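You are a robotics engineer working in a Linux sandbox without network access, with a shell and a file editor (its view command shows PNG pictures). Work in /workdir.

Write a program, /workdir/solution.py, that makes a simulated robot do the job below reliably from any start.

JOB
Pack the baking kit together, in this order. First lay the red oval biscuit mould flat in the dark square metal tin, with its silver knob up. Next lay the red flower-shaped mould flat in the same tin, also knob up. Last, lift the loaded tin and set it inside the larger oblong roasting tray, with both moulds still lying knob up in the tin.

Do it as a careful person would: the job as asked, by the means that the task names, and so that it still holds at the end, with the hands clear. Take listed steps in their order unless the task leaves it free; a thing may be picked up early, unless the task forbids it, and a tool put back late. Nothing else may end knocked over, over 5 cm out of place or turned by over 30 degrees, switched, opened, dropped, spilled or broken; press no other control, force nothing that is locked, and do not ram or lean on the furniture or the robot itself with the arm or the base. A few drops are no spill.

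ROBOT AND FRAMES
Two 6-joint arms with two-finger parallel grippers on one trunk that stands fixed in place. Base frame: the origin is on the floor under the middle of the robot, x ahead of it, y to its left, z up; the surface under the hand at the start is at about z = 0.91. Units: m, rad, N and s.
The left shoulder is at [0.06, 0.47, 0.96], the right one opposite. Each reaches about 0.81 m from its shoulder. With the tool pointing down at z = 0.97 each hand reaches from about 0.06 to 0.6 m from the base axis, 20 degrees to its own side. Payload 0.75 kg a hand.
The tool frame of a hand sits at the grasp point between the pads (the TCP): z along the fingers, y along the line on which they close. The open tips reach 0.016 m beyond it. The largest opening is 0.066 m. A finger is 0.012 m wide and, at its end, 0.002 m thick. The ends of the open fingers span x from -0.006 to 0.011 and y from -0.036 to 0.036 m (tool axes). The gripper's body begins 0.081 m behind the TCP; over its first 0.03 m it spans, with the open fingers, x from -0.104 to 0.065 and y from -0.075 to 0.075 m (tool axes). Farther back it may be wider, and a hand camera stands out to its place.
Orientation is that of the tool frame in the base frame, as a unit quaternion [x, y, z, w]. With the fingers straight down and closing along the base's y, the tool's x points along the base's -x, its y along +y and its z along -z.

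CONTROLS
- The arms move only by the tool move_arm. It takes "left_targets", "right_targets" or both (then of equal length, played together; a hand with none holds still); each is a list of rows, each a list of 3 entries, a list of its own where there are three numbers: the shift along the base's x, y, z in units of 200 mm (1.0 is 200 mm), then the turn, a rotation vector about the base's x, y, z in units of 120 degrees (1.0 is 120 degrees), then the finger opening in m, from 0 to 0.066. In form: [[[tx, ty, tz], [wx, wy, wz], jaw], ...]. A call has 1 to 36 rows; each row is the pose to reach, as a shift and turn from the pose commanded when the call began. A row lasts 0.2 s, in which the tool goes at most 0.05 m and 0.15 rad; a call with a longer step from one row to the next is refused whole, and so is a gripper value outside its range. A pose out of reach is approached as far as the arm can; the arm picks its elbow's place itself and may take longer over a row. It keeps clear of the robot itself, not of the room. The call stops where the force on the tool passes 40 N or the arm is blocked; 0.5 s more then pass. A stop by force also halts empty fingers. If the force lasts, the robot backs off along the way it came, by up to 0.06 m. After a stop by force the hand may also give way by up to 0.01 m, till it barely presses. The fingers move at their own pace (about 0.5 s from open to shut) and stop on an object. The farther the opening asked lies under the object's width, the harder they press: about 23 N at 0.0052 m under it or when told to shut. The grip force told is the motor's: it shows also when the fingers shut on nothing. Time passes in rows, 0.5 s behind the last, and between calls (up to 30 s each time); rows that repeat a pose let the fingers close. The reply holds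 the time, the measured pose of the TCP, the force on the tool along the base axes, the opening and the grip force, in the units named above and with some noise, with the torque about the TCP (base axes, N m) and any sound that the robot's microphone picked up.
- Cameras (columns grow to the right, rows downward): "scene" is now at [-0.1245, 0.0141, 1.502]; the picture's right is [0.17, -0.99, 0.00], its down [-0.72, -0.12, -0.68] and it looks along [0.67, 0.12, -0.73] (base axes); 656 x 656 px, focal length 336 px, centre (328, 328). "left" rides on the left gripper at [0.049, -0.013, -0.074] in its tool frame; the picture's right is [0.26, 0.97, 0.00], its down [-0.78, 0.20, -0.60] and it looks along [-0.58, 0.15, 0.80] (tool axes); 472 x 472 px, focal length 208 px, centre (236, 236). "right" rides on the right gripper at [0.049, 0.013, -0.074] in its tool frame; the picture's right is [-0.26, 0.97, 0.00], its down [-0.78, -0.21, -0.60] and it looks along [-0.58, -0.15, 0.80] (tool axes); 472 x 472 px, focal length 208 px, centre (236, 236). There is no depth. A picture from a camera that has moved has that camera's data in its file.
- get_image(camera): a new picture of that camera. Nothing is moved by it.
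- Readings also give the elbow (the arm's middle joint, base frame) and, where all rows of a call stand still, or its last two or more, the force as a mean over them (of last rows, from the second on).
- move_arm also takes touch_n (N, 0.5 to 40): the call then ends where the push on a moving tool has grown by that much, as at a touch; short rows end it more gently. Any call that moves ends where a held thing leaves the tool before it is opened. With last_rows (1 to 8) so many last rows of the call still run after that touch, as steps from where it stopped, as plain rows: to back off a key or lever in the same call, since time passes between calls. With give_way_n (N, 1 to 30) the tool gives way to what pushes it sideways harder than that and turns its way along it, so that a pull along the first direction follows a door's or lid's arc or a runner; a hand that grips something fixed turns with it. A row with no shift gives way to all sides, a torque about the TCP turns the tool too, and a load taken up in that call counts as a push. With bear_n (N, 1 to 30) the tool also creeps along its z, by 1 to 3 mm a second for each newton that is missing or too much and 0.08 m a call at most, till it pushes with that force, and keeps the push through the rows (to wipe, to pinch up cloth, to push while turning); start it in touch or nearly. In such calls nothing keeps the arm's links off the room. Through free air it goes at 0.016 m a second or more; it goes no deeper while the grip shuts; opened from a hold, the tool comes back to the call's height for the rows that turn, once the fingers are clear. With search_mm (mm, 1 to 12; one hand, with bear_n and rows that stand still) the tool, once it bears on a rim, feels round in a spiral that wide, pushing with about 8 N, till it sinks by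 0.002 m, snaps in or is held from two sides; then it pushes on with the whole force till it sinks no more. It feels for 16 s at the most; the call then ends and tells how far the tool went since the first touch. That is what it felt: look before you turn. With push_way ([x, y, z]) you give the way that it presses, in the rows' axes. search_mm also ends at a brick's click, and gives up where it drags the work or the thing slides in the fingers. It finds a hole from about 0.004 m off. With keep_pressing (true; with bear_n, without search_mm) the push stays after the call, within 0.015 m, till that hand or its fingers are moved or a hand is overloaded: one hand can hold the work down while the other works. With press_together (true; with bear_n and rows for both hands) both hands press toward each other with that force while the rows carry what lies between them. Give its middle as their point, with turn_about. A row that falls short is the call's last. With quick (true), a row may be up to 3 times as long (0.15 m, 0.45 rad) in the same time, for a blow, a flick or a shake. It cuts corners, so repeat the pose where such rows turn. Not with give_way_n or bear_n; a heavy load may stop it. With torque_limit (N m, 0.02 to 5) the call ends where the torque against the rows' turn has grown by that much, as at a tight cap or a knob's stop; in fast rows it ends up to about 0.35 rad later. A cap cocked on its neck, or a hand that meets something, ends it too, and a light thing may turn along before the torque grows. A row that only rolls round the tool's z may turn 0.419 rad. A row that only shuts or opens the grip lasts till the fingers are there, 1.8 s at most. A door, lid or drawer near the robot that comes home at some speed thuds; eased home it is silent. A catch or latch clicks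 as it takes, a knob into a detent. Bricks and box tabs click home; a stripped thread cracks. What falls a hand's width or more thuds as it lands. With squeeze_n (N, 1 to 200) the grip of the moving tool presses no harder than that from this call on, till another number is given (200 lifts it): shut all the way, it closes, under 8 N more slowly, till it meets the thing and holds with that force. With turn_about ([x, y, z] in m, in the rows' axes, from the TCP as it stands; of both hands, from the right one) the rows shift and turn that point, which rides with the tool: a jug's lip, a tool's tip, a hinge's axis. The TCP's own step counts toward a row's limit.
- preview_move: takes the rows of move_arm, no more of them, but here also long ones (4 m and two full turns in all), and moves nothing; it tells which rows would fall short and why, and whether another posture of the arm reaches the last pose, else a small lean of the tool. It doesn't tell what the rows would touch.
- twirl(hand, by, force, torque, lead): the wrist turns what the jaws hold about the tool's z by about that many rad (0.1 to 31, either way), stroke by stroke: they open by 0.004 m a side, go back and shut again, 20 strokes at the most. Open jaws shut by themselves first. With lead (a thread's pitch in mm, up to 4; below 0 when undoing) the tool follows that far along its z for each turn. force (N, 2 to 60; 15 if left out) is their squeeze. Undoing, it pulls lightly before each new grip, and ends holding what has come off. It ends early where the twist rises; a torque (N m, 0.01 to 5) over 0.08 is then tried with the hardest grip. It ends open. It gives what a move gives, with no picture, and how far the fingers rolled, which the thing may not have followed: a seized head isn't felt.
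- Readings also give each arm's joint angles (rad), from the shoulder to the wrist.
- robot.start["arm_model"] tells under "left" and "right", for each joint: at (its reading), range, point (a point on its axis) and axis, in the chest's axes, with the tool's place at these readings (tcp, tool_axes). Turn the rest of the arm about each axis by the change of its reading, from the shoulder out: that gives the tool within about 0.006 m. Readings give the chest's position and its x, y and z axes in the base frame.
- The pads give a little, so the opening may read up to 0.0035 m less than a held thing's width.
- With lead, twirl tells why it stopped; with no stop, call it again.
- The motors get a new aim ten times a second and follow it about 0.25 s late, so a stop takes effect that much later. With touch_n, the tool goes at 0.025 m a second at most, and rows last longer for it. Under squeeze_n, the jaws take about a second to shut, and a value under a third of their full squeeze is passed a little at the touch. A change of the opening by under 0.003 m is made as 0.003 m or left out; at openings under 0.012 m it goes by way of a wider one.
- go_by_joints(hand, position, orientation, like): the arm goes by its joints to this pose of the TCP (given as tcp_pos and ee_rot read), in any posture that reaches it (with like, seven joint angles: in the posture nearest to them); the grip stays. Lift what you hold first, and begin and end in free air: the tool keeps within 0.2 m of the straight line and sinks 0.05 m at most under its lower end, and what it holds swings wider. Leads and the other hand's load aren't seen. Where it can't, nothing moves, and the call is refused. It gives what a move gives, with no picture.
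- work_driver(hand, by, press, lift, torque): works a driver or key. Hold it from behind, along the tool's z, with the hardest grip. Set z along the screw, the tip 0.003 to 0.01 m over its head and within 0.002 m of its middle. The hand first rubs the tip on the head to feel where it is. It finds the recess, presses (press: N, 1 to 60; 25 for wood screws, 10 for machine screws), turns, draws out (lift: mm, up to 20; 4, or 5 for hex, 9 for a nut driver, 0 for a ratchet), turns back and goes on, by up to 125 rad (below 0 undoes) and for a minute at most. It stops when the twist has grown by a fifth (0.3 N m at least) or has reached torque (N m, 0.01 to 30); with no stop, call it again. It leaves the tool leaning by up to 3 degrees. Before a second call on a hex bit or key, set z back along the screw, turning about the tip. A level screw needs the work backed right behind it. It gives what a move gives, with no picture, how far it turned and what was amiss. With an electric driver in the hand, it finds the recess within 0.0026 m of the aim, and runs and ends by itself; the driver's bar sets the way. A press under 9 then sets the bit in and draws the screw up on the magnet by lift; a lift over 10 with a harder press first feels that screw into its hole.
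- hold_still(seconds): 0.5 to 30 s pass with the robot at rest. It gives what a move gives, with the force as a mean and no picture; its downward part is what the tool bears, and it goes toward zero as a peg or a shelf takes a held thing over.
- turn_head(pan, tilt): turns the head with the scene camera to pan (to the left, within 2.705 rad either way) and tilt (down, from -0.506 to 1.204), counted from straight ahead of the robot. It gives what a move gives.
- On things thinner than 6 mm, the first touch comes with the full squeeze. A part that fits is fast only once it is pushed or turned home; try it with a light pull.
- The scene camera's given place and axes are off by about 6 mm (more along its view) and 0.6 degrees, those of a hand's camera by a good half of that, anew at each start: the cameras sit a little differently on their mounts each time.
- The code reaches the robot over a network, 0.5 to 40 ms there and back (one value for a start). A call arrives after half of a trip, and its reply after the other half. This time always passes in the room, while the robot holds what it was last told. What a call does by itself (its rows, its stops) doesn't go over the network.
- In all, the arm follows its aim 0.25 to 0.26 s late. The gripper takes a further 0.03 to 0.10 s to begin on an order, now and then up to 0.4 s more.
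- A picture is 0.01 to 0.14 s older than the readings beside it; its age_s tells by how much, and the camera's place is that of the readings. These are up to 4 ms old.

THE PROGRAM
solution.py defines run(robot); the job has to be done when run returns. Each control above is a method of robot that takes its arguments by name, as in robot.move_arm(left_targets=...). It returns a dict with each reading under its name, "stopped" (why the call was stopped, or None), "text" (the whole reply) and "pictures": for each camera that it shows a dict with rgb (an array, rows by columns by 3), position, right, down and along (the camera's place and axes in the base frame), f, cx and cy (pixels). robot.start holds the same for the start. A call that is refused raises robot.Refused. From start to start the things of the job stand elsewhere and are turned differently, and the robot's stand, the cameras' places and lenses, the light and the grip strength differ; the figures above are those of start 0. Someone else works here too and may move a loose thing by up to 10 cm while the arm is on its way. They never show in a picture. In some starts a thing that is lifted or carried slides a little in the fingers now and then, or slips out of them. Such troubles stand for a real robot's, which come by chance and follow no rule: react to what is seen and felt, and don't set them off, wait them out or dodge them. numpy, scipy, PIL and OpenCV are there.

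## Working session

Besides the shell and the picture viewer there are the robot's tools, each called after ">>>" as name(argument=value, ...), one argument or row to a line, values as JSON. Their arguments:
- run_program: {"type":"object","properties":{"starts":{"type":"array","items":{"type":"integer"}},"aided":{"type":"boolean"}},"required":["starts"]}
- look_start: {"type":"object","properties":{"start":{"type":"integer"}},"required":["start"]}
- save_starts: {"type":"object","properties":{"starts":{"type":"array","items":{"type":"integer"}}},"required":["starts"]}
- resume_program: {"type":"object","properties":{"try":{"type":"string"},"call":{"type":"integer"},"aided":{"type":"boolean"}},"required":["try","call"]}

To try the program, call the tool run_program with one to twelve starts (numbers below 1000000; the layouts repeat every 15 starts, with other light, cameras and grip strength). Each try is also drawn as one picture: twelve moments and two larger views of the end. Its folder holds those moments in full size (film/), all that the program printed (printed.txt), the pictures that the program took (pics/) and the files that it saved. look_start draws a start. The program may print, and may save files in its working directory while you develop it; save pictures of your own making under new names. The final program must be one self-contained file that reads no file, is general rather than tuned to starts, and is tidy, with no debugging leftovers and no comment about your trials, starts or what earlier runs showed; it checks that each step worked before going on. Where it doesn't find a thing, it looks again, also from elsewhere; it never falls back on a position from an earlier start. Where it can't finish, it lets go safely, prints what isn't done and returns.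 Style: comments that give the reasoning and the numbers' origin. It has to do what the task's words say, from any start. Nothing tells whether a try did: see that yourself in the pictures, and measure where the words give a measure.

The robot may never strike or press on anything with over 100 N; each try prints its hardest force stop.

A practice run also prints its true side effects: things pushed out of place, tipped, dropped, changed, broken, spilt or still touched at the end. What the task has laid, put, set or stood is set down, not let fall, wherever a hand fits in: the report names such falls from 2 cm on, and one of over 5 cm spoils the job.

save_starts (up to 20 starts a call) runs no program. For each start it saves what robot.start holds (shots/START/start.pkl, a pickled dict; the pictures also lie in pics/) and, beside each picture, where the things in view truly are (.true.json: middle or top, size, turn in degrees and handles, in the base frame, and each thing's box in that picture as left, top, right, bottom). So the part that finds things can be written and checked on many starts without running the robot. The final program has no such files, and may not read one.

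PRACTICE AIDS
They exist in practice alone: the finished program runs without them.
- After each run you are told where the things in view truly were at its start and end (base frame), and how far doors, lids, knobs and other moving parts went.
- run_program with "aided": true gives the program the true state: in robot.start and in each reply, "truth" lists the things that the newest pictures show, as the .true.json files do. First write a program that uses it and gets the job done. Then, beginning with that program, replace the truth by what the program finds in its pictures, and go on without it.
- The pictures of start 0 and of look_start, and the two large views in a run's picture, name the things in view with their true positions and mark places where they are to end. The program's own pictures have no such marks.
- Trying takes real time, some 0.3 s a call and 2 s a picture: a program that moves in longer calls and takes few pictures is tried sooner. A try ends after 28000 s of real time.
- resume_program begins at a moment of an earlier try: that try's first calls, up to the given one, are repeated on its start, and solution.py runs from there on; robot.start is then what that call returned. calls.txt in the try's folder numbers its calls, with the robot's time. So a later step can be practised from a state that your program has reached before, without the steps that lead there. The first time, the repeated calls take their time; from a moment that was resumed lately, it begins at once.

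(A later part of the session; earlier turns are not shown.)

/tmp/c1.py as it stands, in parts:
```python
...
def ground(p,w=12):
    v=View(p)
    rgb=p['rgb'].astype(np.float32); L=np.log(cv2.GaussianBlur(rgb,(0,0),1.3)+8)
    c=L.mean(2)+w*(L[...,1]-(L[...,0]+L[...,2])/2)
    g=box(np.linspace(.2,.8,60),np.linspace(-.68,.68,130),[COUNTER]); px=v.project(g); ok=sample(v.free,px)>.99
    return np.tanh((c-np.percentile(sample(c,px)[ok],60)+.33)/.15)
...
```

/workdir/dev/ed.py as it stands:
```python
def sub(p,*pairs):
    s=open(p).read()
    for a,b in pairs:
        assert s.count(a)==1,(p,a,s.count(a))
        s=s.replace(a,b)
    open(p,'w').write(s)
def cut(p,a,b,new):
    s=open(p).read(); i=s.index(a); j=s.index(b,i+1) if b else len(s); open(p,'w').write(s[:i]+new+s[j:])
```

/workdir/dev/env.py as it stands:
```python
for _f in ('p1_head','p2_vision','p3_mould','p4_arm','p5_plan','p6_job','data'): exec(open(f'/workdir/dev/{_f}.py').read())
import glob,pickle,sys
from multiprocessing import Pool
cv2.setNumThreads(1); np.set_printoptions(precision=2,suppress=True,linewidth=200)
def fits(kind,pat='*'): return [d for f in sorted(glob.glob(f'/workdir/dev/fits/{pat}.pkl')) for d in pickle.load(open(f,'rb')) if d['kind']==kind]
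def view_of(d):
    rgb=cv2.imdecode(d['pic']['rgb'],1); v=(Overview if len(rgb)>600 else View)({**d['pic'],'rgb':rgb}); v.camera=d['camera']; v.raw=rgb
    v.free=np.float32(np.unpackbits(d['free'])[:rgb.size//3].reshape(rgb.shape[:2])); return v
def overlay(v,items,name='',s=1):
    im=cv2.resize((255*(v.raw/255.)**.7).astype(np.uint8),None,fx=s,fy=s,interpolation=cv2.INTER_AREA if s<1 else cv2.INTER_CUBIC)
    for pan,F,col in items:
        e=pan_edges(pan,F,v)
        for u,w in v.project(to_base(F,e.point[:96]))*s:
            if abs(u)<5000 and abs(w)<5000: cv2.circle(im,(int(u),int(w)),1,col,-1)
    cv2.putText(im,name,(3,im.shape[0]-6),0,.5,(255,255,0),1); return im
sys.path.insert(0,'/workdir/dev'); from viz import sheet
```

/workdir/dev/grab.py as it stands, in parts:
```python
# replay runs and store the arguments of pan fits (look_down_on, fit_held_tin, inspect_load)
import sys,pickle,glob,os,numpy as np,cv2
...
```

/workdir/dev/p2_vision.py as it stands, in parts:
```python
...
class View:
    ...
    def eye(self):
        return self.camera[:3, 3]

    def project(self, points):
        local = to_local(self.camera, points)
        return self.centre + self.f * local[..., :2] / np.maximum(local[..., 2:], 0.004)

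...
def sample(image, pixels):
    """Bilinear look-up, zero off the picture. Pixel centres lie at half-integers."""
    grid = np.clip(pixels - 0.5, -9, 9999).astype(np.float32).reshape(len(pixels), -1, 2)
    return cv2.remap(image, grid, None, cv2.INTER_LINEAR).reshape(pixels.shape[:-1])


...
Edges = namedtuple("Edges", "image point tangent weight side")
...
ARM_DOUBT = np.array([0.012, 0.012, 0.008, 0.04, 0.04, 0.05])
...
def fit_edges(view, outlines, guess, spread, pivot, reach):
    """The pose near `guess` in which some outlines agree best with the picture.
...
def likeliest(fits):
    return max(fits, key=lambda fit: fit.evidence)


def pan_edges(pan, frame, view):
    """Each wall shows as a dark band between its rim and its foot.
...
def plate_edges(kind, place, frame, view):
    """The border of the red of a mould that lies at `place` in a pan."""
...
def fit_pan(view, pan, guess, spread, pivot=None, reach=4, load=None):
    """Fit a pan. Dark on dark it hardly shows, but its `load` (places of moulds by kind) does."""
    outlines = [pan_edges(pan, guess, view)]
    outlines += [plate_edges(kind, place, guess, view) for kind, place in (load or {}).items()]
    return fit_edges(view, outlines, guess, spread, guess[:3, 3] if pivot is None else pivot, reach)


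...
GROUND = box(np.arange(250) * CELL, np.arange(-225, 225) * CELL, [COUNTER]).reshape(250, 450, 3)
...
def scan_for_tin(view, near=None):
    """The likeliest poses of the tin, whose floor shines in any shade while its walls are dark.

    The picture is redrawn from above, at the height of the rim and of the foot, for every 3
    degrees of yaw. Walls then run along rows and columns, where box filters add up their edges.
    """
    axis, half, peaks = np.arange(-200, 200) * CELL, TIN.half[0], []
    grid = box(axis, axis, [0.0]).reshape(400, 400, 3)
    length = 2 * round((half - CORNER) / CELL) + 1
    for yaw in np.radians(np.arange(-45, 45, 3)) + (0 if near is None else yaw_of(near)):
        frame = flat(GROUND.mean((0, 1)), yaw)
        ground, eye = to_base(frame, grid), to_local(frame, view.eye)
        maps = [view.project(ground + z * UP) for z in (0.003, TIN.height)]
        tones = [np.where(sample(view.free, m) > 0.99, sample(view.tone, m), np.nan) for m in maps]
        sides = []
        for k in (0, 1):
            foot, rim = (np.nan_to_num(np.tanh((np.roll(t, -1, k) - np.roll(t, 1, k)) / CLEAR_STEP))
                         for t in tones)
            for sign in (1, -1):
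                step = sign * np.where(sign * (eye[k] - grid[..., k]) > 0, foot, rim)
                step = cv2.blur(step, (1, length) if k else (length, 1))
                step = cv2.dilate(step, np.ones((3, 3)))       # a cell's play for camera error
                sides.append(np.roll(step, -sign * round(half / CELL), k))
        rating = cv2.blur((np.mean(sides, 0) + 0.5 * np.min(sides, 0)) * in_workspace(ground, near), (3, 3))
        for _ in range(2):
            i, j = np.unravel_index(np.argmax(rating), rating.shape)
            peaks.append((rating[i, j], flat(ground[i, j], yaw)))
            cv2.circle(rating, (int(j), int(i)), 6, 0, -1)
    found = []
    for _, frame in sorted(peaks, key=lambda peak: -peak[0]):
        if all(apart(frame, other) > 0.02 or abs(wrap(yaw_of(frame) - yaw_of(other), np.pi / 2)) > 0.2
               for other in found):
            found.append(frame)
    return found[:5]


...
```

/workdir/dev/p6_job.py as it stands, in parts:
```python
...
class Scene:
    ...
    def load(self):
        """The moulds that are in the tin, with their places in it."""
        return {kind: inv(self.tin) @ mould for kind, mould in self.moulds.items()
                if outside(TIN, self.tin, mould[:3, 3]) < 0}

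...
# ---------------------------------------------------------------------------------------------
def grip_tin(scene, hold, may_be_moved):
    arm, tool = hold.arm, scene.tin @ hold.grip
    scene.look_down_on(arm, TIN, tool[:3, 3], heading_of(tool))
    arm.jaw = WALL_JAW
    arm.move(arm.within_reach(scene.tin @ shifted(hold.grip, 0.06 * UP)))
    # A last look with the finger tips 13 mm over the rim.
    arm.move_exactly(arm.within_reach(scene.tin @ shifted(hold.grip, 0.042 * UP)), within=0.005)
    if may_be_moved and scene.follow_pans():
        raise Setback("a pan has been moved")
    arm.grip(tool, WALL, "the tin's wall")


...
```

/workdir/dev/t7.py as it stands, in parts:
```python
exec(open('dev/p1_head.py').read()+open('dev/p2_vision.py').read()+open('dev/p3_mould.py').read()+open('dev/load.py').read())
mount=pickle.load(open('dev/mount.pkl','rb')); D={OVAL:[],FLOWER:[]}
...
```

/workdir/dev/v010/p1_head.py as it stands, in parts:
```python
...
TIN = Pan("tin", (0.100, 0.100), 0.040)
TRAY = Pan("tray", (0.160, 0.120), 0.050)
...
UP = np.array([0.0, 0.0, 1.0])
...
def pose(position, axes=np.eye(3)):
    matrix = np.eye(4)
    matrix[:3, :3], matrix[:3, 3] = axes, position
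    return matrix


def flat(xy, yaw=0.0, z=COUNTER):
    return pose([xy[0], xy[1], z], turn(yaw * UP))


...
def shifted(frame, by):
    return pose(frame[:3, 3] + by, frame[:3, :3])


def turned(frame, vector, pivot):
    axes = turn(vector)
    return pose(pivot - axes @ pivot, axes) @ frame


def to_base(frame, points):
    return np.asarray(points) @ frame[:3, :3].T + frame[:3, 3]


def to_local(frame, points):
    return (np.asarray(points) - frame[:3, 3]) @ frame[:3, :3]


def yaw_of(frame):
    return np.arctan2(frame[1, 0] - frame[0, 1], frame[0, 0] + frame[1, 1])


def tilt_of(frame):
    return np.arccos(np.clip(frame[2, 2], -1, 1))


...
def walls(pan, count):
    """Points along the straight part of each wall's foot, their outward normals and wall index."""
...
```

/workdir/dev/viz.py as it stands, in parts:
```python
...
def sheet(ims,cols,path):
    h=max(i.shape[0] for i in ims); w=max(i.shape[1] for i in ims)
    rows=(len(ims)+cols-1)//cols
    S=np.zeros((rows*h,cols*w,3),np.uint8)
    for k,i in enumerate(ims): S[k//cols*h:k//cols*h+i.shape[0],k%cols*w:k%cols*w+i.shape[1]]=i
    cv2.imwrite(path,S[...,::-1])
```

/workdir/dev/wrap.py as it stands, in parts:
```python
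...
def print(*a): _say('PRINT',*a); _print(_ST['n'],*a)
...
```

View /tmp/a.png

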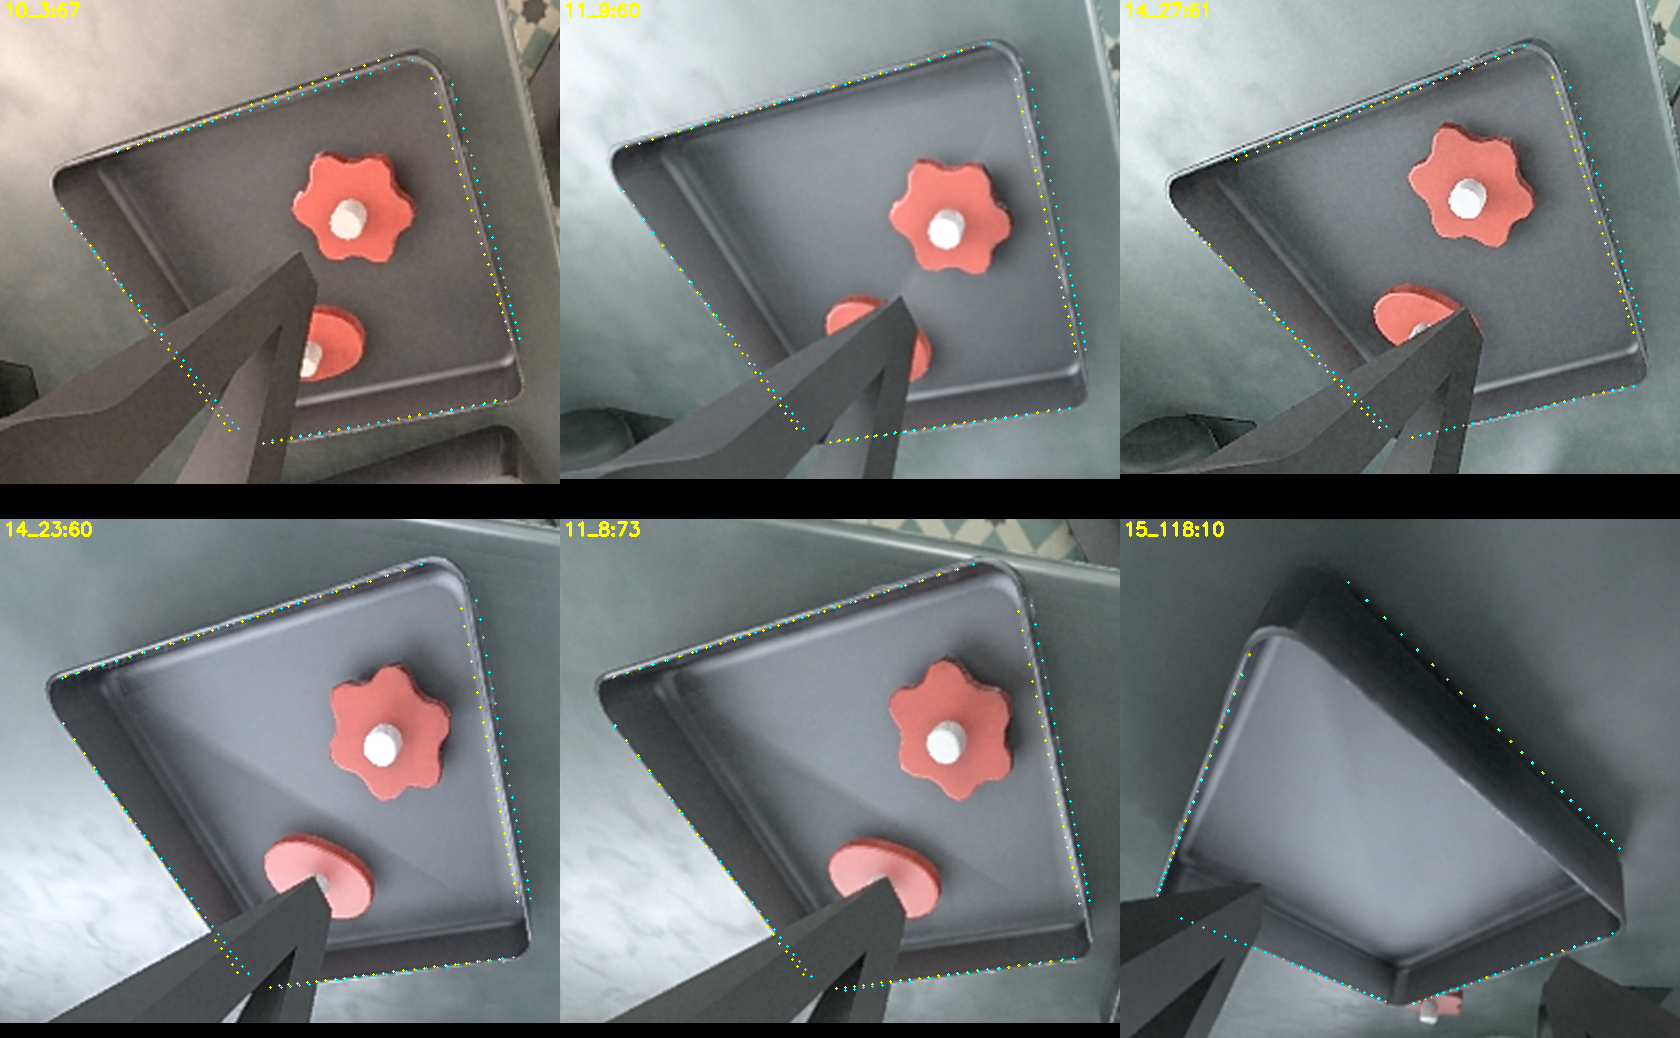

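```bash
cd /workdir; export OMP_NUM_THREADS=1; cat > /tmp/s.py <<'E'
exec(open('/workdir/dev/env.py').read())
D={d['name']:d for d in fits('look_down_on')}
ims=[]; names='10_3:67 14_27:61 15_118:10 15_118:108 15_107:125 11_5:116'.split()
for mode in range(3):
  for n in names:
    v=view_of(D[n]); L=np.log(v.raw.astype(np.float32)+8)
    if mode==0: im=v.raw
    else:
        t=cv2.GaussianBlur(L@np.float32([-.5,1,-.5]),(0,0),1.3)*12 if mode==1 else cv2.GaussianBlur(L@np.float32([-1,1,0]),(0,0),1.3)*8
        im=cv2.cvtColor(np.clip(128+(t-np.median(t))*120,0,255).astype(np.uint8),cv2.COLOR_GRAY2RGB)
    ims.append(cv2.resize(im[:330],None,fx=.64,fy=.64,interpolation=cv2.INTER_AREA))
sheet(ims,6,'/tmp/a.png')
E
python /tmp/s.py
```

```text
(no output)
```

View /tmp/a.png

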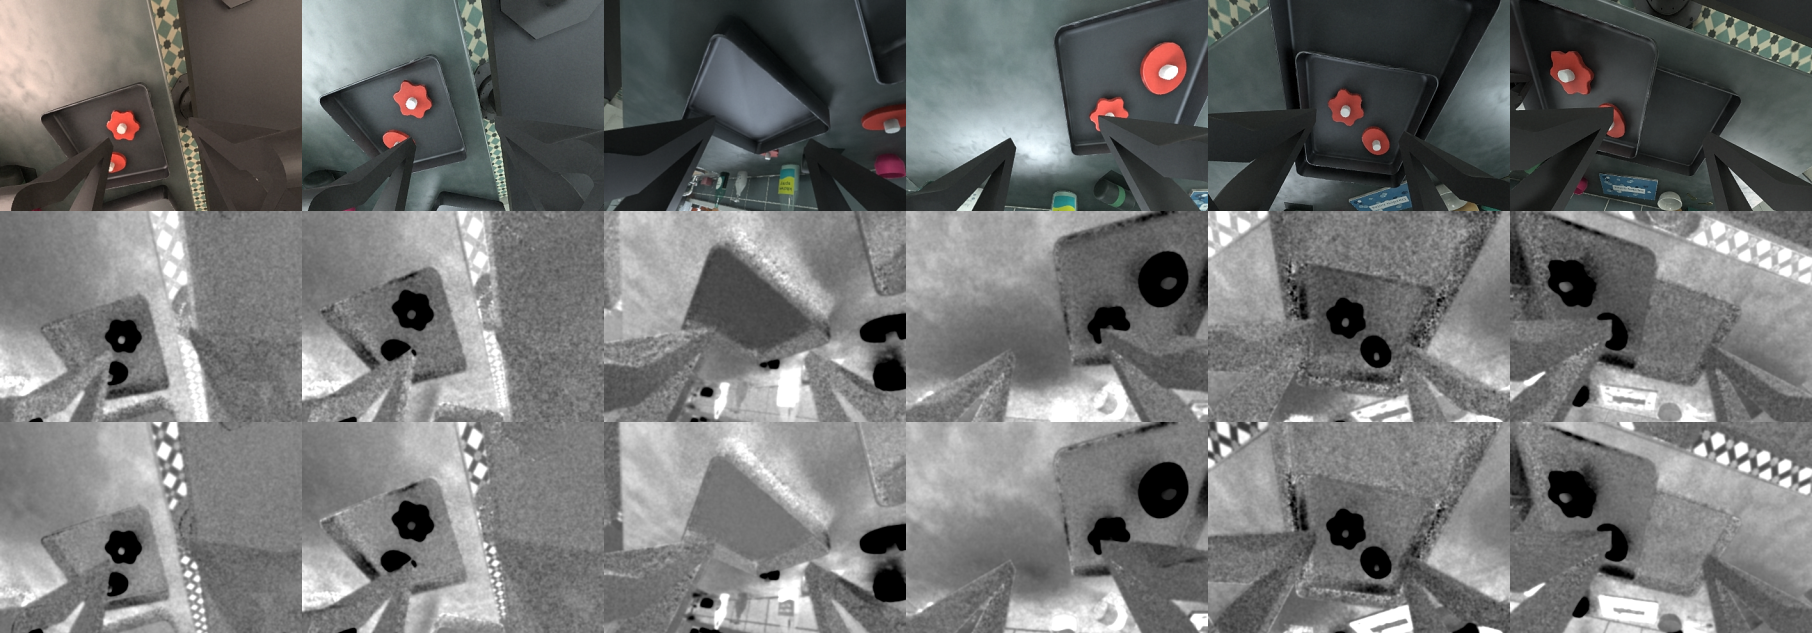

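```bash
cd /workdir; export OMP_NUM_THREADS=1; cat > dev/t15.py <<'E'
exec(open('/workdir/dev/env.py').read())
D=[d for d in fits('look_down_on') if not (d['name'].startswith('15_105') and int(d['name'].split(':')[1])>150)]
D=[d for d in D if not (d['name'][:5] in('14_22','15_11','12_7:') and int(d['name'].split(':')[1])>120)]
def green(v): return cv2.GaussianBlur(np.log(v.raw.astype(np.float32)+8)@np.float32([-.5,1,-.5]),(0,0),1.3)
def rim_edges(pan,img,w=1.):
    foot,normal,side=walls(pan,24)
    return Edges(img,foot+pan.height*UP,np.cross(UP,normal),np.full(96,w),side)
def fitv(v,g,pan,guess,spread,pivot,reach,mode,load=None):
    e=pan_edges(pan,guess,v)
    if mode[0]=='A': o=[e]
    if mode[0]=='B': o=[e._replace(image=v.tone+np.float32(mode[1])*g)]
    if mode[0]=='C': o=[e,rim_edges(pan,g*np.float32(mode[1]),mode[2])]
    o+=[plate_edges(k,p,guess,v) for k,p in (load or {}).items()]
    return fit_edges(v,o,guess,spread,guess[:3,3] if pivot is None else pivot,reach)
MODES=[('A',),('B',3),('B',6),('C',4,1),('C',4,.5)]
def one(k):
    d=D[k]; v=view_of(d); g=green(v); pan=TIN if d['pan']=='tin' else TRAY; out=[]
    for m in MODES:
        a=fitv(v,g,pan,d['guess'],ARM_DOUBT,d['pivot'],10,m); b=fitv(v,g,pan,a.pose,ARM_DOUBT,None,8,m); out.append((a,b))
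    return out
if __name__=='__main__':
    R=Pool(2).map(one,range(len(D))); pickle.dump(R,open('/tmp/t15.pkl','wb'))
E
time timeout 570 python dev/t15.py
```

```text
real	3m0.058s
user	5m29.556s
sys	0m20.136s
```

```bash
cd /workdir; export OMP_NUM_THREADS=1; cat > /tmp/s.py <<'E'
__name__='x'; exec(open('/workdir/dev/t15.py').read())
R=pickle.load(open('/tmp/t15.pkl','rb')); REF=pickle.load(open('dev/ref.pkl','rb'))
E=[]
for d,r in zip(D,R):
    p=to_local(d['pose'],d['pivot']); p[2]=.02
    fs=[max(x,key=lambda f:f.score) for x in r]
    P=np.array([to_base(f.pose,p) for f in fs]+[to_base(REF[d['name']][0],p),to_base(r[3][0].pose,p)])
    e=np.linalg.norm(P-P[3],axis=1)*1e3; E.append(e)
    if e[1:].max()>5: print(d['name'],d['pan'],e.round().astype(int),np.array([f.score for f in fs]))
print((np.array(E)>5).sum(0),len(E))
E
python /tmp/s.py
```

```text
10_3:67 tin [10 10  9  0  4 10  2] [0.63 0.67 0.93 0.5  0.67]
10_4:64 tin [21 20 19  0 16 22 17] [0.84 0.88 0.92 0.53 0.48]
10_4:103 tray [ 1  1  1  0  0 36  1] [0.77 0.85 0.88 0.64 0.67]
11_10:59 tin [4 6 6 0 0 5 0] [0.92 0.91 0.95 0.69 0.75]
11_12:75 tin [5 6 5 0 4 1 3] [0.89 0.95 0.97 0.72 0.76]
11_12:92 tin [1 0 5 0 0 3 0] [0.88 0.88 0.88 0.53 0.65]
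11_12:123 tray [ 0  0  0  0  0 21  0] [0.88 0.92 0.93 0.65 0.73]
11_14:87 tin [15 14 15  0  8  8  8] [0.8  0.69 0.85 0.6  0.55]
11_5:116 tin [ 1  1  1  0  0 11  0] [0.86 0.85 0.88 0.64 0.72]
11_8:73 tin [7 7 2 0 7 1 0] [0.97 0.98 0.98 0.7  0.79]
11_9:60 tin [5 5 5 0 4 8 0] [0.92 0.94 0.95 0.54 0.76]
11_9:94 tin [ 5  5  5  0  5  4 11] [0.94 0.94 0.93 0.66 0.71]
12_10:64 tin [5 3 6 0 3 8 0] [0.92 0.87 0.93 0.62 0.71]
12_10:89 tin [ 3  3 24  0  1 24  1] [0.83 0.83 0.93 0.52 0.63]
12_11:135 tin [1 1 1 0 1 2 5] [0.9  0.89 0.88 0.67 0.75]
12_14:79 tin [13 12  2  0  1  8  0] [0.62 0.69 0.82 0.57 0.64]
12_14:104 tray [ 9  9  9  0 10  1  1] [0.7  0.72 0.73 0.54 0.6 ]
12_3:68 tin [ 7  2  1  0  1 12  0] [0.86 0.9  0.94 0.64 0.71]
12_4:62 tin [12 12 13  0  4 11 11] [0.88 0.94 0.97 0.64 0.71]
12_4:87 tin [2 1 7 0 2 2 0] [0.79 0.82 0.77 0.65 0.7 ]
12_4:117 tray [34  1  1  0  0 34  0] [0.91 0.69 0.77 0.59 0.59]
14_15:84 tin [ 1 10  9  0  1  1 10] [0.9  0.91 0.92 0.63 0.73]
14_18:95 tray [12  2  2  0 10 12  0] [0.37 0.48 0.56 0.43 0.38]
14_18:102 tin [5 5 2 0 1 6 1] [0.85 0.91 0.88 0.69 0.66]
14_18:120 tray [27  3 48  0 40 34  1] [0.66 0.47 0.52 0.42 0.26]
14_18:125 tin [ 1  1  1  0  2 27  0] [0.82 0.87 0.91 0.71 0.76]
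14_18:137 tray [10 10  1  0  0 17  0] [0.46 0.52 0.59 0.43 0.44]
14_18:139 tray [5 5 6 0 7 5 7] [0.46 0.49 0.51 0.42 0.43]
14_18:141 tray [43 14 24  0 16 44  0] [0.65 0.47 0.58 0.45 0.4 ]
14_18:146 tin [ 5  6  3  0  1 11  1] [0.86 0.81 0.91 0.83 0.86]
14_18:157 tray [ 3  2  1  0 26 29  1] [0.59 0.68 0.73 0.53 0.43]
14_18:162 tin [ 5  3  3  0  1 19  0] [0.82 0.81 0.91 0.7  0.66]
14_18:183 tin [20 20 24  0 20 20  4] [0.88 0.89 0.88 0.63 0.68]
14_19:62 tin [6 6 6 0 1 4 4] [0.89 0.95 0.98 0.81 0.82]
14_19:77 tin [7 7 7 0 2 6 5] [0.92 0.96 0.98 0.83 0.85]
14_19:92 tin [6 5 5 0 2 5 4] [0.9  0.94 0.97 0.79 0.8 ]
14_19:147 tray [39  2  2  0  0 39  1] [0.89 0.81 0.86 0.59 0.63]
14_22:74 tin [8 1 1 0 1 1 9] [0.74 0.98 0.99 0.78 0.82]
14_23:60 tin [1 8 8 0 1 9 6] [0.98 0.98 0.99 0.75 0.83]
14_23:77 tray [14  1 14  0  2  1  0] [0.42 0.59 0.7  0.42 0.4 ]
14_24:59 tin [1 1 1 0 1 6 3] [0.95 0.96 0.97 0.67 0.76]
14_24:103 tin [0 0 2 0 0 1 6] [0.97 0.97 0.98 0.73 0.81]
14_27:61 tin [5 5 4 0 4 7 0] [0.92 0.95 0.95 0.55 0.72]
14_27:76 tin [4 4 5 0 5 6 0] [0.91 0.91 0.95 0.54 0.74]
14_27:99 tray [ 0 13 13  0  0 13  0] [0.64 0.64 0.64 0.44 0.51]
14_27:132 tray [ 0  0  0  0  0 21  0] [0.92 0.93 0.93 0.71 0.79]
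15_105:78 tin [ 7  7 10  0  1  1  6] [0.89 0.91 0.87 0.62 0.7 ]
15_107:125 tray [33  1  1  0  0 34  0] [0.83 0.84 0.91 0.61 0.64]
15_118:10 tin [1 0 7 0 0 1 0] [0.75 0.69 0.6  0.53 0.61]
15_118:37 tin [ 2  2 14  0  0  1  0] [0.73 0.6  0.6  0.51 0.59]
15_118:91 tin [10 10  1  0  0  1  1] [0.78 0.77 0.92 0.76 0.82]
15_118:108 tin [16 15 13  0  0  1  1] [0.87 0.85 0.83 0.75 0.84]
15_118:119 tin [17 20  4  0 21  4  3] [0.87 0.88 1.   0.65 0.7 ]
[33 25 27  0 11 35 11] 202
```

```bash
cd /workdir; export OMP_NUM_THREADS=1; cat > dev/gerr.py <<'E'
# true tool position across the gripped wall, in the tin's frame, at each grip_tin look (aided runs)
exec(open('/workdir/dev/env.py').read())
import os
OUT=pickle.load(open('dev/gerr.pkl','rb')) if os.path.exists('dev/gerr.pkl') else {}
def tin_of(rep):
    t=[t for t in rep.get('truth') or [] if t['name']=='brownie tray' and 'centre' in t]
    return flat(t[0]['centre'],np.radians(t[0]['yaw']),t[0]['centre'][2]-.02) if t else None
for f in sorted(glob.glob('dev/fits/*.pkl')):
    ds=[d for d in pickle.load(open(f,'rb')) if d['kind']=='look_down_on' and 'grip_tin' in d['who'] and d['name'] not in OUT and d['truth']]
    if not ds: continue
    L=pickle.load(open('runs/'+f[9:-4]+'/log.pkl','rb'))
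    for d in ds:
        n=int(d['name'].split(':')[1]); h=d['arm']; T0=tin_of(L[n][2])
        k=next((k for k in range(n+1,min(n+16,len(L))) if L[k][0]=='turn_head' or L[k][1].get('camera')==h or h+'_targets' in L[k][1] and L[k][1][h+'_targets'][-1][2]==0),None)
        if k is None or L[k][0]!='move_arm' or T0 is None or tilt_of(d['guess'])>.1: continue
        m=next((m for m in range(k,len(L)) if L[m][0]=='get_image'),None)
        if m is None or not .001<L[m][2][h+'_finger_gap']<.008 or tin_of(L[m][2]) is None: continue
        T1=tin_of(L[m][2]); a=to_local(T0,L[k-1][2][h+'_tcp_pos']); b=to_local(T1,L[m][2][h+'_tcp_pos'])
        i=np.argmax(np.abs(a[:2])); nl=np.eye(3)[i]*np.sign(a[i]); nb=T0[:3,:3]@nl; err=(a-b)@nl
        ng=np.round(nb@d['guess'][:3,:3])
        OUT[d['name']]=(ng,to_local(d['pose'],d['tool'][:3,3])@ng+err,err,'hand_over' in d['who'])
pickle.dump(OUT,open('dev/gerr.pkl','wb'))
for ho in (False,True): print(ho,' '.join('%s=%d'%(n,round(1e3*o[2])) for n,o in OUT.items() if o[3]==ho))
E
python dev/gerr.py
cat > /tmp/s.py <<'E'
exec(open('/workdir/dev/env.py').read())
REF=pickle.load(open('dev/ref.pkl','rb'))
D=[d for d in fits('look_down_on') if d['pan']=='tin' and 'grip_tin' not in d['who'] and d['name'] in REF and REF[d['name']][1]>.93]
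print(len(D)); rows=[]; ins=np.arange(-50,30.1,.5)*1e-3
for d in D:
    v=view_of(d); F=REF[d['name']][0]; foot,normal,side=walls(TIN,24); Lg=np.log(v.raw[...,1].astype(np.float32)+8)
    for k in range(4):
        f,n=foot[side==k],normal[side==k]; e=to_local(F,v.eye); slant=-(e-f[0])@n[0]/(e[2]-.004)
        px=v.project(to_base(F,f[:,None]+.004*UP-ins[None,:,None]*n[:,None])); ok=(sample(v.free,px)>.99).all(1)
        if ok.sum()>5: p=np.median(sample(Lg,px)[ok],0); rows.append((slant,p-p[-10:].mean()))
rows.sort(key=lambda r:r[0]); im=np.clip(110+np.array([r[1] for r in rows])*130,0,255).astype(np.uint8)
im=cv2.cvtColor(cv2.resize(im,None,fx=5,fy=3,interpolation=0),8)
for x in range(-50,31,10): cv2.putText(im,str(x),((x+50)*10,12),0,.4,(0,255,255),1); im[:20,(x+50)*10+2]=(0,255,255)
for i in range(0,len(rows),20): cv2.putText(im,'%.2f'%rows[i][0],(750,i*3+22),0,.4,(0,255,255),1)
cv2.imwrite('/tmp/a.png',im)
E
python /tmp/s.py
```

```text
67Traceback (most recent call last):
  File "/workdir/dev/gerr.py", line 17, in <module>
    if m is None or not .001<L[m][2][h+'_finger_gap']<.008 or tin_of(L[m][2]) is None: continue
                             ~~~~~~~^^^^^^^^^^^^^^^^^
KeyError: 'right_finger_gap'
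```

View /tmp/a.png

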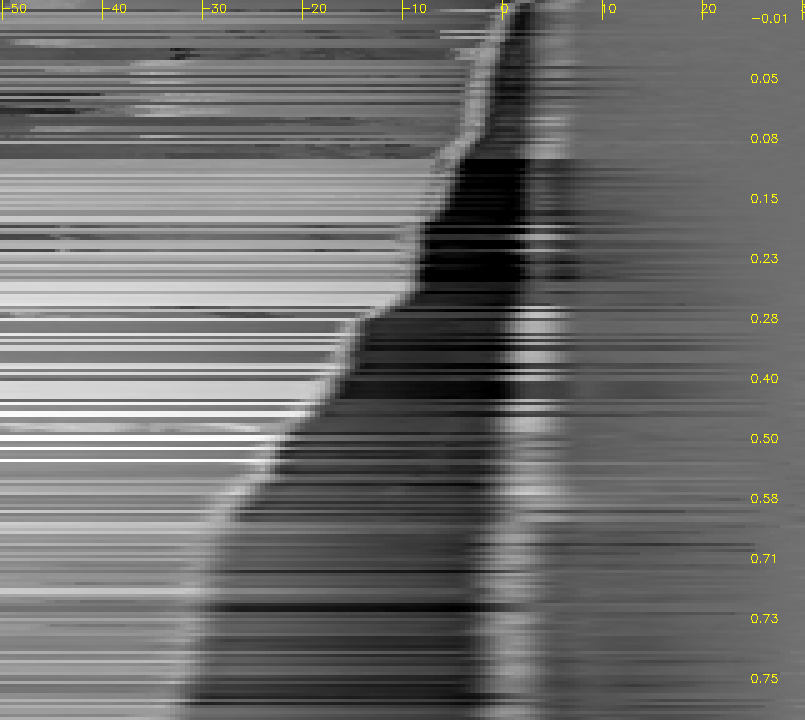

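```bash
cd /workdir; export OMP_NUM_THREADS=1; sed -i "s/L\[m\]\[2\]\[h+/L[m-1][2][h+/g" dev/gerr.py; python dev/gerr.py; cat > dev/t16.py <<'E'
exec(open('/workdir/dev/env.py').read())
G=pickle.load(open('dev/gerr.pkl','rb')); REF=pickle.load(open('dev/ref.pkl','rb'))
D=[d for d in fits('look_down_on') if d['name'] in G or d['name'] in('15_118:91','15_118:108','15_118:119','15_118:130')]
def green(v): return cv2.GaussianBlur(np.log(v.raw.astype(np.float32)+8)@np.float32([-.5,1,-.5]),(0,0),1.3)
def gleam(pan,frame,v,w1,w2):
    foot,normal,side=walls(pan,24); e=to_local(frame,v.eye)-foot; seen=(e*normal).sum(1)<.05*e[:,2]; t=np.cross(UP,normal)
    return Edges(v.tone,np.vstack([foot+.0085*UP-.0072*normal,foot+.011*UP-.0033*normal]),np.vstack([t,-t]),np.r_[seen*w1,seen*w2],np.r_[side,side])
def fitv(v,g,pan,guess,spread,pivot,reach,m,load=None):
    o=[pan_edges(pan,guess,v)._replace(image=v.tone+np.float32(m[2])*g)]
    if m[0]: o.append(gleam(pan,guess,v,m[0],m[1]))
    o+=[plate_edges(k,p,guess,v) for k,p in (load or {}).items()]
    return fit_edges(v,o,guess,spread,guess[:3,3] if pivot is None else pivot,reach)
MODES=eval(sys.argv[1])
def one(k):
    d=D[k]; v=view_of(d); g=green(v); out=[]
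    for m in MODES:
        a=fitv(v,g,TIN,d['guess'],ARM_DOUBT,d['pivot'],10,m,d['load'] if m[3] else None); b=fitv(v,g,TIN,a.pose,ARM_DOUBT,None,8,m,d['load'] if m[3]>1 else None)
        f=b if m[3]==1 else max((a,b),key=lambda f:f.score); p=to_local(f.pose,d['pivot'])
        if d['name'] in G: n,t=G[d['name']][:2]
        else: n=np.array([0,-1,0]); t=to_local(REF[d['name']][0],d['pivot'])@n
        out.append((1e3*(t-p@n),1e3*p[2],f.score))
    return out
R=np.array(Pool(2).map(one,range(len(D)))); R[...,1]-=np.median(R[...,1],1)[:,None]
for d,r in zip(D,R):
    if np.abs(r[:,0]).max()>7 or np.abs(r[:,1]).max()>5: print('%-11s'%d['name'],'H' if 'hand_over' in d['who'] else ' ',r[:,0].round().astype(int),r[:,1].round().astype(int),r[:,2])
print(len(D),'rms',np.sqrt((R[...,0]**2).mean(0)),'mean',R[...,0].mean(0),'minscore',R[...,2].min(0))
E
time python dev/t16.py '[(0,0,0,0),(.5,0,0,0),(.5,.35,0,0),(1,.5,0,0),(.5,.35,3,0),(.5,.35,3,1),(.5,.35,3,2)]'
```

```text
False 10_3:67=-2 10_4:64=-4 10_6:87=0 10_6:103=1 10_7:62=7 11_10:59=-3 11_11:61=0 11_12:75=5 11_14:65=-2 11_5:97=-1 11_8:73=-3 11_9:74=-2 12_10:64=0 12_10:89=1 12_11:114=0 12_14:62=0 12_14:109=-1 12_3:68=1 12_3:94=5 12_4:62=-3 12_7:61=6 14_15:62=-3 14_18:76=3 14_19:92=-3 14_22:74=15 14_23:60=-5 14_24:59=3 14_24:103=-3 14_25:61=-1 14_27:76=-5 14_27:104=-1
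True 10_6:123=2 11_11:81=-9 11_12:92=0 11_14:87=5 11_5:116=1 11_9:94=-5 12_11:135=-11 12_14:79=-2 14_15:84=5 14_18:183=1 14_24:77=4
10_3:67       [-3  1  1  1  1 11 11] [ 1  0  0  0  0 -3 -4] [0.63 0.91 0.83 0.84 0.86 0.9  0.94]
10_4:64       [ -1 -14  -4   0  -8  -2  -4] [-1 10 -1  2 13  0 -1] [0.84 0.63 0.44 0.37 0.54 0.5  0.65]
11_11:61      [ 1  0 -1 10 -1  0 -1] [ 0 -1  0  1  0 -1  1] [0.99 0.76 0.68 0.78 0.68 0.68 0.76]
11_11:81    H [-12 -12 -12  -2  -3  -3  -2] [ 0  0 -1  1  0  0  0] [0.92 0.73 0.66 0.6  0.6  0.6  0.69]
11_12:75      [ 5 -8  5  1  5  3  3] [ 1 -2  2 -5  2 -1  0] [0.89 0.77 0.75 0.72 0.79 0.69 0.84]
11_12:92    H [ 0 -6 -5  8 -5 -5 -6] [ 6 -1  0 -2  0  0  0] [0.88 0.6  0.61 0.58 0.65 0.65 0.73]
11_14:87    H [-1  4  8  7  2 -2 -1] [ 3  7  0 -1  4 -1 -1] [0.8  0.61 0.54 0.57 0.56 0.8  0.72]
11_5:116    H [  1 -18 -20   5  -9  -6   4] [-6  0 -2  2 -1  0  2] [0.86 0.66 0.5  0.52 0.83 0.65 0.67]
11_8:73       [-3 -6 -6 -6 -6 -6  8] [4 0 0 0 0 0 2] [0.97 0.85 0.88 0.83 0.88 0.88 0.83]
11_9:74       [-6  8  5  5  7  6  2] [ 2 -1  1 -4  0  0 -2] [0.9  0.59 0.54 0.69 0.65 0.65 0.69]
11_9:94     H [ -5 -10 -10  12  -9 -10 -10] [ 5  0  0 -1  1  0  1] [0.94 0.72 0.69 0.69 0.71 0.71 0.77]
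12_10:89      [ 1 -9  0  0 -6 -7 -5] [ 5 -5  4  4  0 -1  0] [0.83 0.8  0.77 0.74 0.9  0.87 0.9 ]
12_11:114     [ 2  1 -1 11  1  1 -8] [  1   0  -2   1   0   0 -11] [0.99 0.75 0.86 0.79 0.68 0.68 0.69]
12_11:135   H [-13 -13  -5  -6  -5  -5  -4] [ 1  0  0 -1  0  0  0] [0.9  0.7  0.6  0.59 0.61 0.61 0.64]
12_14:79    H [-2  9  7  7  8  8  3] [11  0 -1 -1  0  0  4] [0.62 0.58 0.57 0.58 0.59 0.59 0.71]
12_3:68       [ 1  0  0  1 11 11 10] [ 0  0  0  1 -3 -3 -4] [0.86 0.9  0.82 0.83 0.92 0.92 0.91]
14_18:76      [ 1  0  1 13 13 13 12] [ 3  2  2  0  0  0 -1] [0.92 0.83 0.85 0.79 0.86 0.86 0.88]
14_18:183   H [ 1  1  2 11  2  4  2] [15  0  0 -4  0 15 -3] [0.88 0.61 0.64 0.49 0.63 0.61 0.6 ]
14_19:92      [ -3  -4  -4 -14  -3  -3  -4] [ 0  0 -1  5  1  0  0] [0.9  0.68 0.73 0.59 0.79 0.87 0.9 ]
14_22:74      [15 14 15 12  2  1  1] [ 0 -1  1 -4  1  0 -1] [0.74 0.71 0.66 0.72 0.9  0.9  0.92]
14_23:60      [-8 -8 -9  2 -9 -9  3] [ 1  0 -1  1  0  0  1] [0.98 0.81 0.73 0.6  0.73 0.73 0.69]
14_24:59      [ 3  2  2  1  2  3 -8] [ 2  0  0  0  0  0 -1] [0.95 0.87 0.78 0.79 0.79 0.92 0.91]
14_24:103     [-3 -8 -7 -7 -2 -2 -2] [ 0 -5 -5 -5  0  0  0] [0.97 0.87 0.87 0.84 0.91 0.91 0.93]
14_27:76      [-5 -6 -6 -6 -5  7  4] [ 0  0  0  0  0 -3 -6] [0.91 0.75 0.75 0.67 0.77 0.66 0.75]
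14_27:104     [-2  6 -2 15 -2 -1 -1] [  0 -19   0  -2   0   0   1] [0.91 0.63 0.84 0.53 0.85 0.86 0.89]
15_118:91     [-22 -30   1 -29   1   1  -1] [ 3 -7  0 -7  0  0 -3] [0.78 0.77 0.88 0.66 0.88 0.88 0.89]
15_118:108    [-11   1   1 -17   1   2   0] [14  0  0 -3  0  0 -2] [0.87 0.87 0.9  0.46 0.9  0.9  0.91]
15_118:119    [-13 -29   1 -17   1   2   0] [13 -5  0 -2  0  0 -2] [0.87 0.54 0.88 0.47 0.88 0.88 0.9 ]
15_118:130    [ -7   1   1 -20   1   2   1] [17  0  0 -4  0  0 -2] [0.9  0.85 0.87 0.47 0.88 0.88 0.89]
46 rms [6.21 8.85 5.75 8.92 4.83 4.97 4.58] mean [-1.65 -2.93 -1.07 -0.36 -0.47 -0.03 -0.18] minscore [0.62 0.54 0.44 0.37 0.54 0.5  0.6 ]
real	1m40.997s
user	3m1.522s
sys	0m10.920s
```

```bash
cd /workdir; export OMP_NUM_THREADS=1; python - <<'E'
s=open('dev/t16.py').read(); s=s[:s.index('def one')]
s+='''
D=[d for d in fits('look_down_on') if d['pan']=='tin' and 'grip_tin' not in d['who'] and d['name'] in REF]
def one(k):
    d=D[k]; v=view_of(d); g=green(v); out=[]; rng=np.random.default_rng(k)
    gs=[d['guess']]+[shifted(turned(d['pose'],rng.normal(0,.04,3),d['pivot']),rng.normal(0,.008,3)) for _ in range(3)]
    for m in MODES:
      o=[]
      for guess in gs:
        a=fitv(v,g,TIN,guess,ARM_DOUBT,d['pivot'],10,m); b=fitv(v,g,TIN,a.pose,ARM_DOUBT,None,8,m)
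        f=max((a,b),key=lambda f:f.score); o.append([*1e3*to_local(f.pose,d['pivot']),f.score])
      out.append(o)
    return out
R=np.array(Pool(2).map(one,range(len(D)))); P=R[...,:3]-np.median(R[...,:3].reshape(len(R),-1,3),1)[:,None,None]
e=np.linalg.norm(P,axis=-1)
for d,r,x in zip(D,R,e):
    if x.max()>9: print('%-11s'%d['name'],x.max(1).round().astype(int),r[:,0,3])
print(len(D),'rms',np.sqrt((e**2).mean((0,2))),'z',np.sqrt((P[...,2]**2).mean((0,2))),'minscore',R[...,3].min((0,2)))
'''
open('dev/t17.py','w').write(s)
E
time python dev/t17.py '[(0,0,0,0),(0,0,3,0),(.3,.15,2,0),(.5,.35,3,0)]'
```

```text
10_6:8      [ 1  2 11  2] [0.99 1.   0.96 0.95]
11_5:70     [ 1  1  0 10] [0.99 1.   0.93 0.91]
14_19:8     [14  5  6  2] [0.78 0.67 0.77 0.75]
14_23:8     [ 1  1 11  1] [0.98 0.99 0.93 0.91]
15_118:10   [ 4  9  3 15] [0.75 0.69 0.59 0.52]
15_118:37   [ 2 11  2 19] [0.73 0.6  0.53 0.52]
75 rms [1.72 2.13 1.59 2.63] z [0.6  0.8  0.41 1.48] minscore [0.61 0.59 0.53 0.31]
real	4m40.295s
user	8m5.347s
sys	0m36.044s
```

```bash
cd /workdir; export OMP_NUM_THREADS=1; python - <<'E'
import sys; sys.path.insert(0,'dev')
from ed import *
sub('dev/p2_vision.py',
('''    The picture is redrawn from above, at the height of the rim and of the foot, for every 3
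    degrees of yaw. Walls then run along rows and columns, where box filters add up their edges.
    """
''','''    The picture is redrawn from above, at the height of the rim and of the foot, for every 3
    degrees of yaw. Walls then run along rows and columns, where box filters add up their edges.
    The search covers the counter, or else the plane of the pose `near`.
    """
    floor = flat(GROUND.mean((0, 1))) if near is None else near
'''),
('''    for yaw in np.radians(np.arange(-45, 45, 3)) + (0 if near is None else yaw_of(near)):
        frame = flat(GROUND.mean((0, 1)), yaw)
''','''    for yaw in np.radians(np.arange(-45, 45, 3)):
        frame = floor @ flat([0, 0], yaw, 0)
'''),
('view.project(ground + z * UP) for z in (0.003, TIN.height)','view.project(ground + z * frame[:3, 2]) for z in (0.003, TIN.height)'),
('peaks.append((rating[i, j], flat(ground[i, j], yaw)))\n            cv2.circle','peaks.append((rating[i, j], frame @ pose(grid[i, j])))\n            cv2.circle'))
E
cat > dev/t18.py <<'E'
exec(open('/workdir/dev/env.py').read())
D=fits('inspect_load',sys.argv[1]); D=[d for d in D if not (d['name'].startswith('15_105') and int(d['name'].split(':')[1])>170)]
def tin_of(d):
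    t=[t for t in d['truth'] or [] if t['name']=='brownie tray' and 'centre' in t]
    return np.array(t[0]['centre']) if t else np.array([.411,.111,.971]) if '105' in d['name'][:6] else np.full(3,np.nan)
def one(k):
    d=D[k]; v=view_of(d); sp=[0.015, 0.015, 0.004, 0.03, 0.03, 0.15]
    fs=[fit_pan(v,TIN,g,[.008,.008,.006,.03,.03,.05],reach=8) for g in scan_for_tin(v,d['guess'])]; f=likeliest(fs)
    return '%-11s rank %d %.2f %s tilt %.0f z %.0f | was %.2f %s'%(d['name'],[x is f for x in fs].index(True),f.score,(1e3*(to_base(f.pose,.02*UP)-tin_of(d))).round(),np.degrees(tilt_of(f.pose)),1e3*f.pose[2,3],d['score'],(1e3*(to_base(d['pose'],.02*UP)-tin_of(d))).round())
print('\n'.join(Pool(2).map(one,range(len(D)))))
E
time python dev/t18.py '*'
```

```text
10_3:98     rank 1 0.99 [ -9. -14.  -2.] tilt 1 z 912 | was 0.99 [ -9. -14.  -1.]
10_4:105    rank 0 0.95 [-19.  -5.  -2.] tilt 0 z 912 | was 0.63 [-22. -14.  -1.]
10_6:157    rank 0 0.98 [-4. -5. -1.] tilt 0 z 913 | was 0.86 [ -2. -17.  -3.]
10_7:123    rank 0 0.96 [-4. -5. -1.] tilt 1 z 913 | was 0.95 [-4. -5. -1.]
11_10:91    rank 0 0.99 [-10.  -1.  -1.] tilt 0 z 913 | was 0.99 [-10.  -1.  -1.]
11_11:111   rank 2 0.99 [  3. -10.  -2.] tilt 0 z 912 | was 0.81 [17. -4. -4.]
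11_12:125   rank 1 0.84 [  0.  -8. -13.] tilt 1 z 901 | was 0.95 [-10.  -7.  -1.]
11_14:118   rank 0 0.99 [-4.  6. -1.] tilt 0 z 913 | was 0.99 [-4.  6. -0.]
11_5:151    rank 0 0.98 [-0.  7. -0.] tilt 0 z 914 | was 0.98 [-0.  7. -0.]
11_8:106    rank 0 0.99 [ 0. 12. -1.] tilt 0 z 913 | was 0.99 [ 0. 12. -1.]
11_9:125    rank 0 0.99 [-6. -9. -1.] tilt 1 z 913 | was 0.99 [-6. -9. -1.]
12_10:86    rank 0 0.99 [-9. -1. -1.] tilt 0 z 913 | was 0.99 [-9. -1. -1.]
12_10:118   rank 0 0.99 [-8.  1. -1.] tilt 0 z 913 | was 0.99 [-8.  1. -1.]
12_11:168   rank 1 0.99 [ 1. -8. -1.] tilt 0 z 913 | was 0.82 [10. -5. -0.]
12_14:106   rank 0 0.96 [-3.  3.  2.] tilt 1 z 962 | was 0.96 [-3.  3.  1.]
12_14:154   rank 2 0.99 [-4.  5. -1.] tilt 0 z 913 | was 0.99 [-4.  5. -1.]
12_3:91     rank 0 0.66 [  6. -15.  -8.] tilt 3 z 952 | was 0.92 [ -7. -21.   3.]
12_3:122    rank 0 0.98 [-10. -17.  -1.] tilt 1 z 913 | was 0.98 [-10. -17.  -1.]
12_4:84     rank 3 0.76 [-14.  -6.  -0.] tilt 17 z 946 | was 0.14 [ 21.  24. -20.]
12_4:119    rank 0 0.92 [27. -7. -2.] tilt 1 z 912 | was 0.07 [43. 53.  2.]
12_7:86     rank 0 0.95 [ 0. -7.  3.] tilt 15 z 942 | was 0.95 [-0. -7.  2.]
12_7:101    rank 0 0.94 [-0. -8.  3.] tilt 15 z 943 | was 0.95 [-0. -8.  3.]
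12_7:116    rank 0 0.95 [-0. -7.  3.] tilt 14 z 942 | was 0.96 [-1. -7.  3.]
12_7:131    rank 0 0.95 [ 0. -7.  3.] tilt 15 z 942 | was 0.95 [ 0. -7.  2.]
12_7:146    rank 0 0.95 [-0. -6.  3.] tilt 15 z 943 | was 0.95 [-0. -6.  3.]
12_7:161    rank 0 0.96 [-0. -8.  3.] tilt 15 z 942 | was 0.96 [-0. -8.  3.]
14_15:110   rank 0 0.99 [15.  8. -9.] tilt 7 z 952 | was 0.99 [15.  8. -9.]
14_15:152   rank 0 0.99 [-4. -3. -0.] tilt 1 z 914 | was 0.99 [-4. -3. -0.]
14_18:99    rank 0 0.86 [ 10.   6. -21.] tilt 21 z 922 | was 0.06 [ 38. -79. -32.]
14_18:122   rank 0 0.95 [ 21. -14.  16.] tilt 20 z 957 | was 0.05 [ 65. -88. -11.]
14_18:143   rank 0 0.93 [ 24. -16.  19.] tilt 22 z 961 | was 0.05 [ 34. -82.  -7.]
14_18:159   rank 0 0.95 [-15.   2.  -0.] tilt 17 z 938 | was 0.02 [ -2. -67. -22.]
14_18:219   rank 0 0.95 [-1.  8. -0.] tilt 0 z 914 | was 0.11 [ 11. -60.  -0.]
14_19:114   rank 0 0.93 [-19.   1.  -0.] tilt 15 z 944 | was 0.22 [-10.  64. -14.]
14_19:149   rank 1 0.96 [18.  4.  0.] tilt 1 z 914 | was 0.10 [36. 64.  2.]
14_23:81    rank 0 0.96 [ 4.  5. -3.] tilt 19 z 947 | was 0.13 [-50. -42. -25.]
14_23:102   rank 0 0.96 [ 3.  5. -3.] tilt 19 z 949 | was 0.17 [-54. -54. -27.]
14_23:137   rank 1 0.97 [ 2.  6. -0.] tilt 0 z 914 | was 0.05 [ 24. -59.  -1.]
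14_24:100   rank 0 0.96 [ -5. -24.  -2.] tilt 1 z 912 | was 0.96 [ -5. -24.  -2.]
14_24:130   rank 0 0.98 [ -5. -22.  -2.] tilt 1 z 912 | was 0.98 [ -5. -22.  -2.]
14_25:83    rank 0 0.93 [ 3. -1.  0.] tilt 15 z 940 | was 0.61 [ 2. 25. -8.]
14_25:114   rank 1 0.98 [ 1.  3. -2.] tilt 0 z 912 | was 0.09 [-6. 65. -1.]
14_25:121   rank 0 0.98 [ 2.  3. -1.] tilt 1 z 913 | was 0.13 [ 2. 60.  3.]
14_25:128   rank 0 0.98 [ 1.  3. -1.] tilt 0 z 913 | was 0.13 [12. 53.  4.]
14_25:135   rank 1 0.85 [ 1. 10. -1.] tilt 0 z 913 | was 0.17 [ 4. 68.  5.]
14_25:142   rank 1 0.98 [ 1.  4. -2.] tilt 0 z 912 | was 0.06 [-4. 67.  0.]
14_25:149   rank 0 0.98 [ 1.  3. -1.] tilt 1 z 913 | was 0.10 [ 3. 66.  3.]
14_25:156   rank 0 0.98 [ 1.  3. -1.] tilt 0 z 913 | was 0.08 [-7. 61.  4.]
14_25:163   rank 0 0.98 [ 0.  3. -2.] tilt 0 z 912 | was 0.12 [-5. 59. -0.]
14_27:101   rank 0 0.92 [ -1. -11.  -1.] tilt 1 z 959 | was 0.91 [ -0. -12.  -2.]
14_27:134   rank 0 0.96 [  0. -12.  -2.] tilt 1 z 912 | was 0.96 [  0. -12.  -2.]
15_105:151  rank 0 0.61 [ -5. -18.   2.] tilt 16 z 954 | was 0.06 [ 50. -69. -21.]
15_105:165  rank 0 0.63 [ -6. -18.   1.] tilt 16 z 953 | was 0.09 [  54. -110.  -23.]
15_106:102  rank 0 0.99 [nan nan nan] tilt 0 z 913 | was 0.99 [nan nan nan]
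15_107:127  rank 0 0.95 [nan nan nan] tilt 0 z 913 | was 0.94 [nan nan nan]
real	0m46.737s
user	1m25.676s
sys	0m5.087s
```

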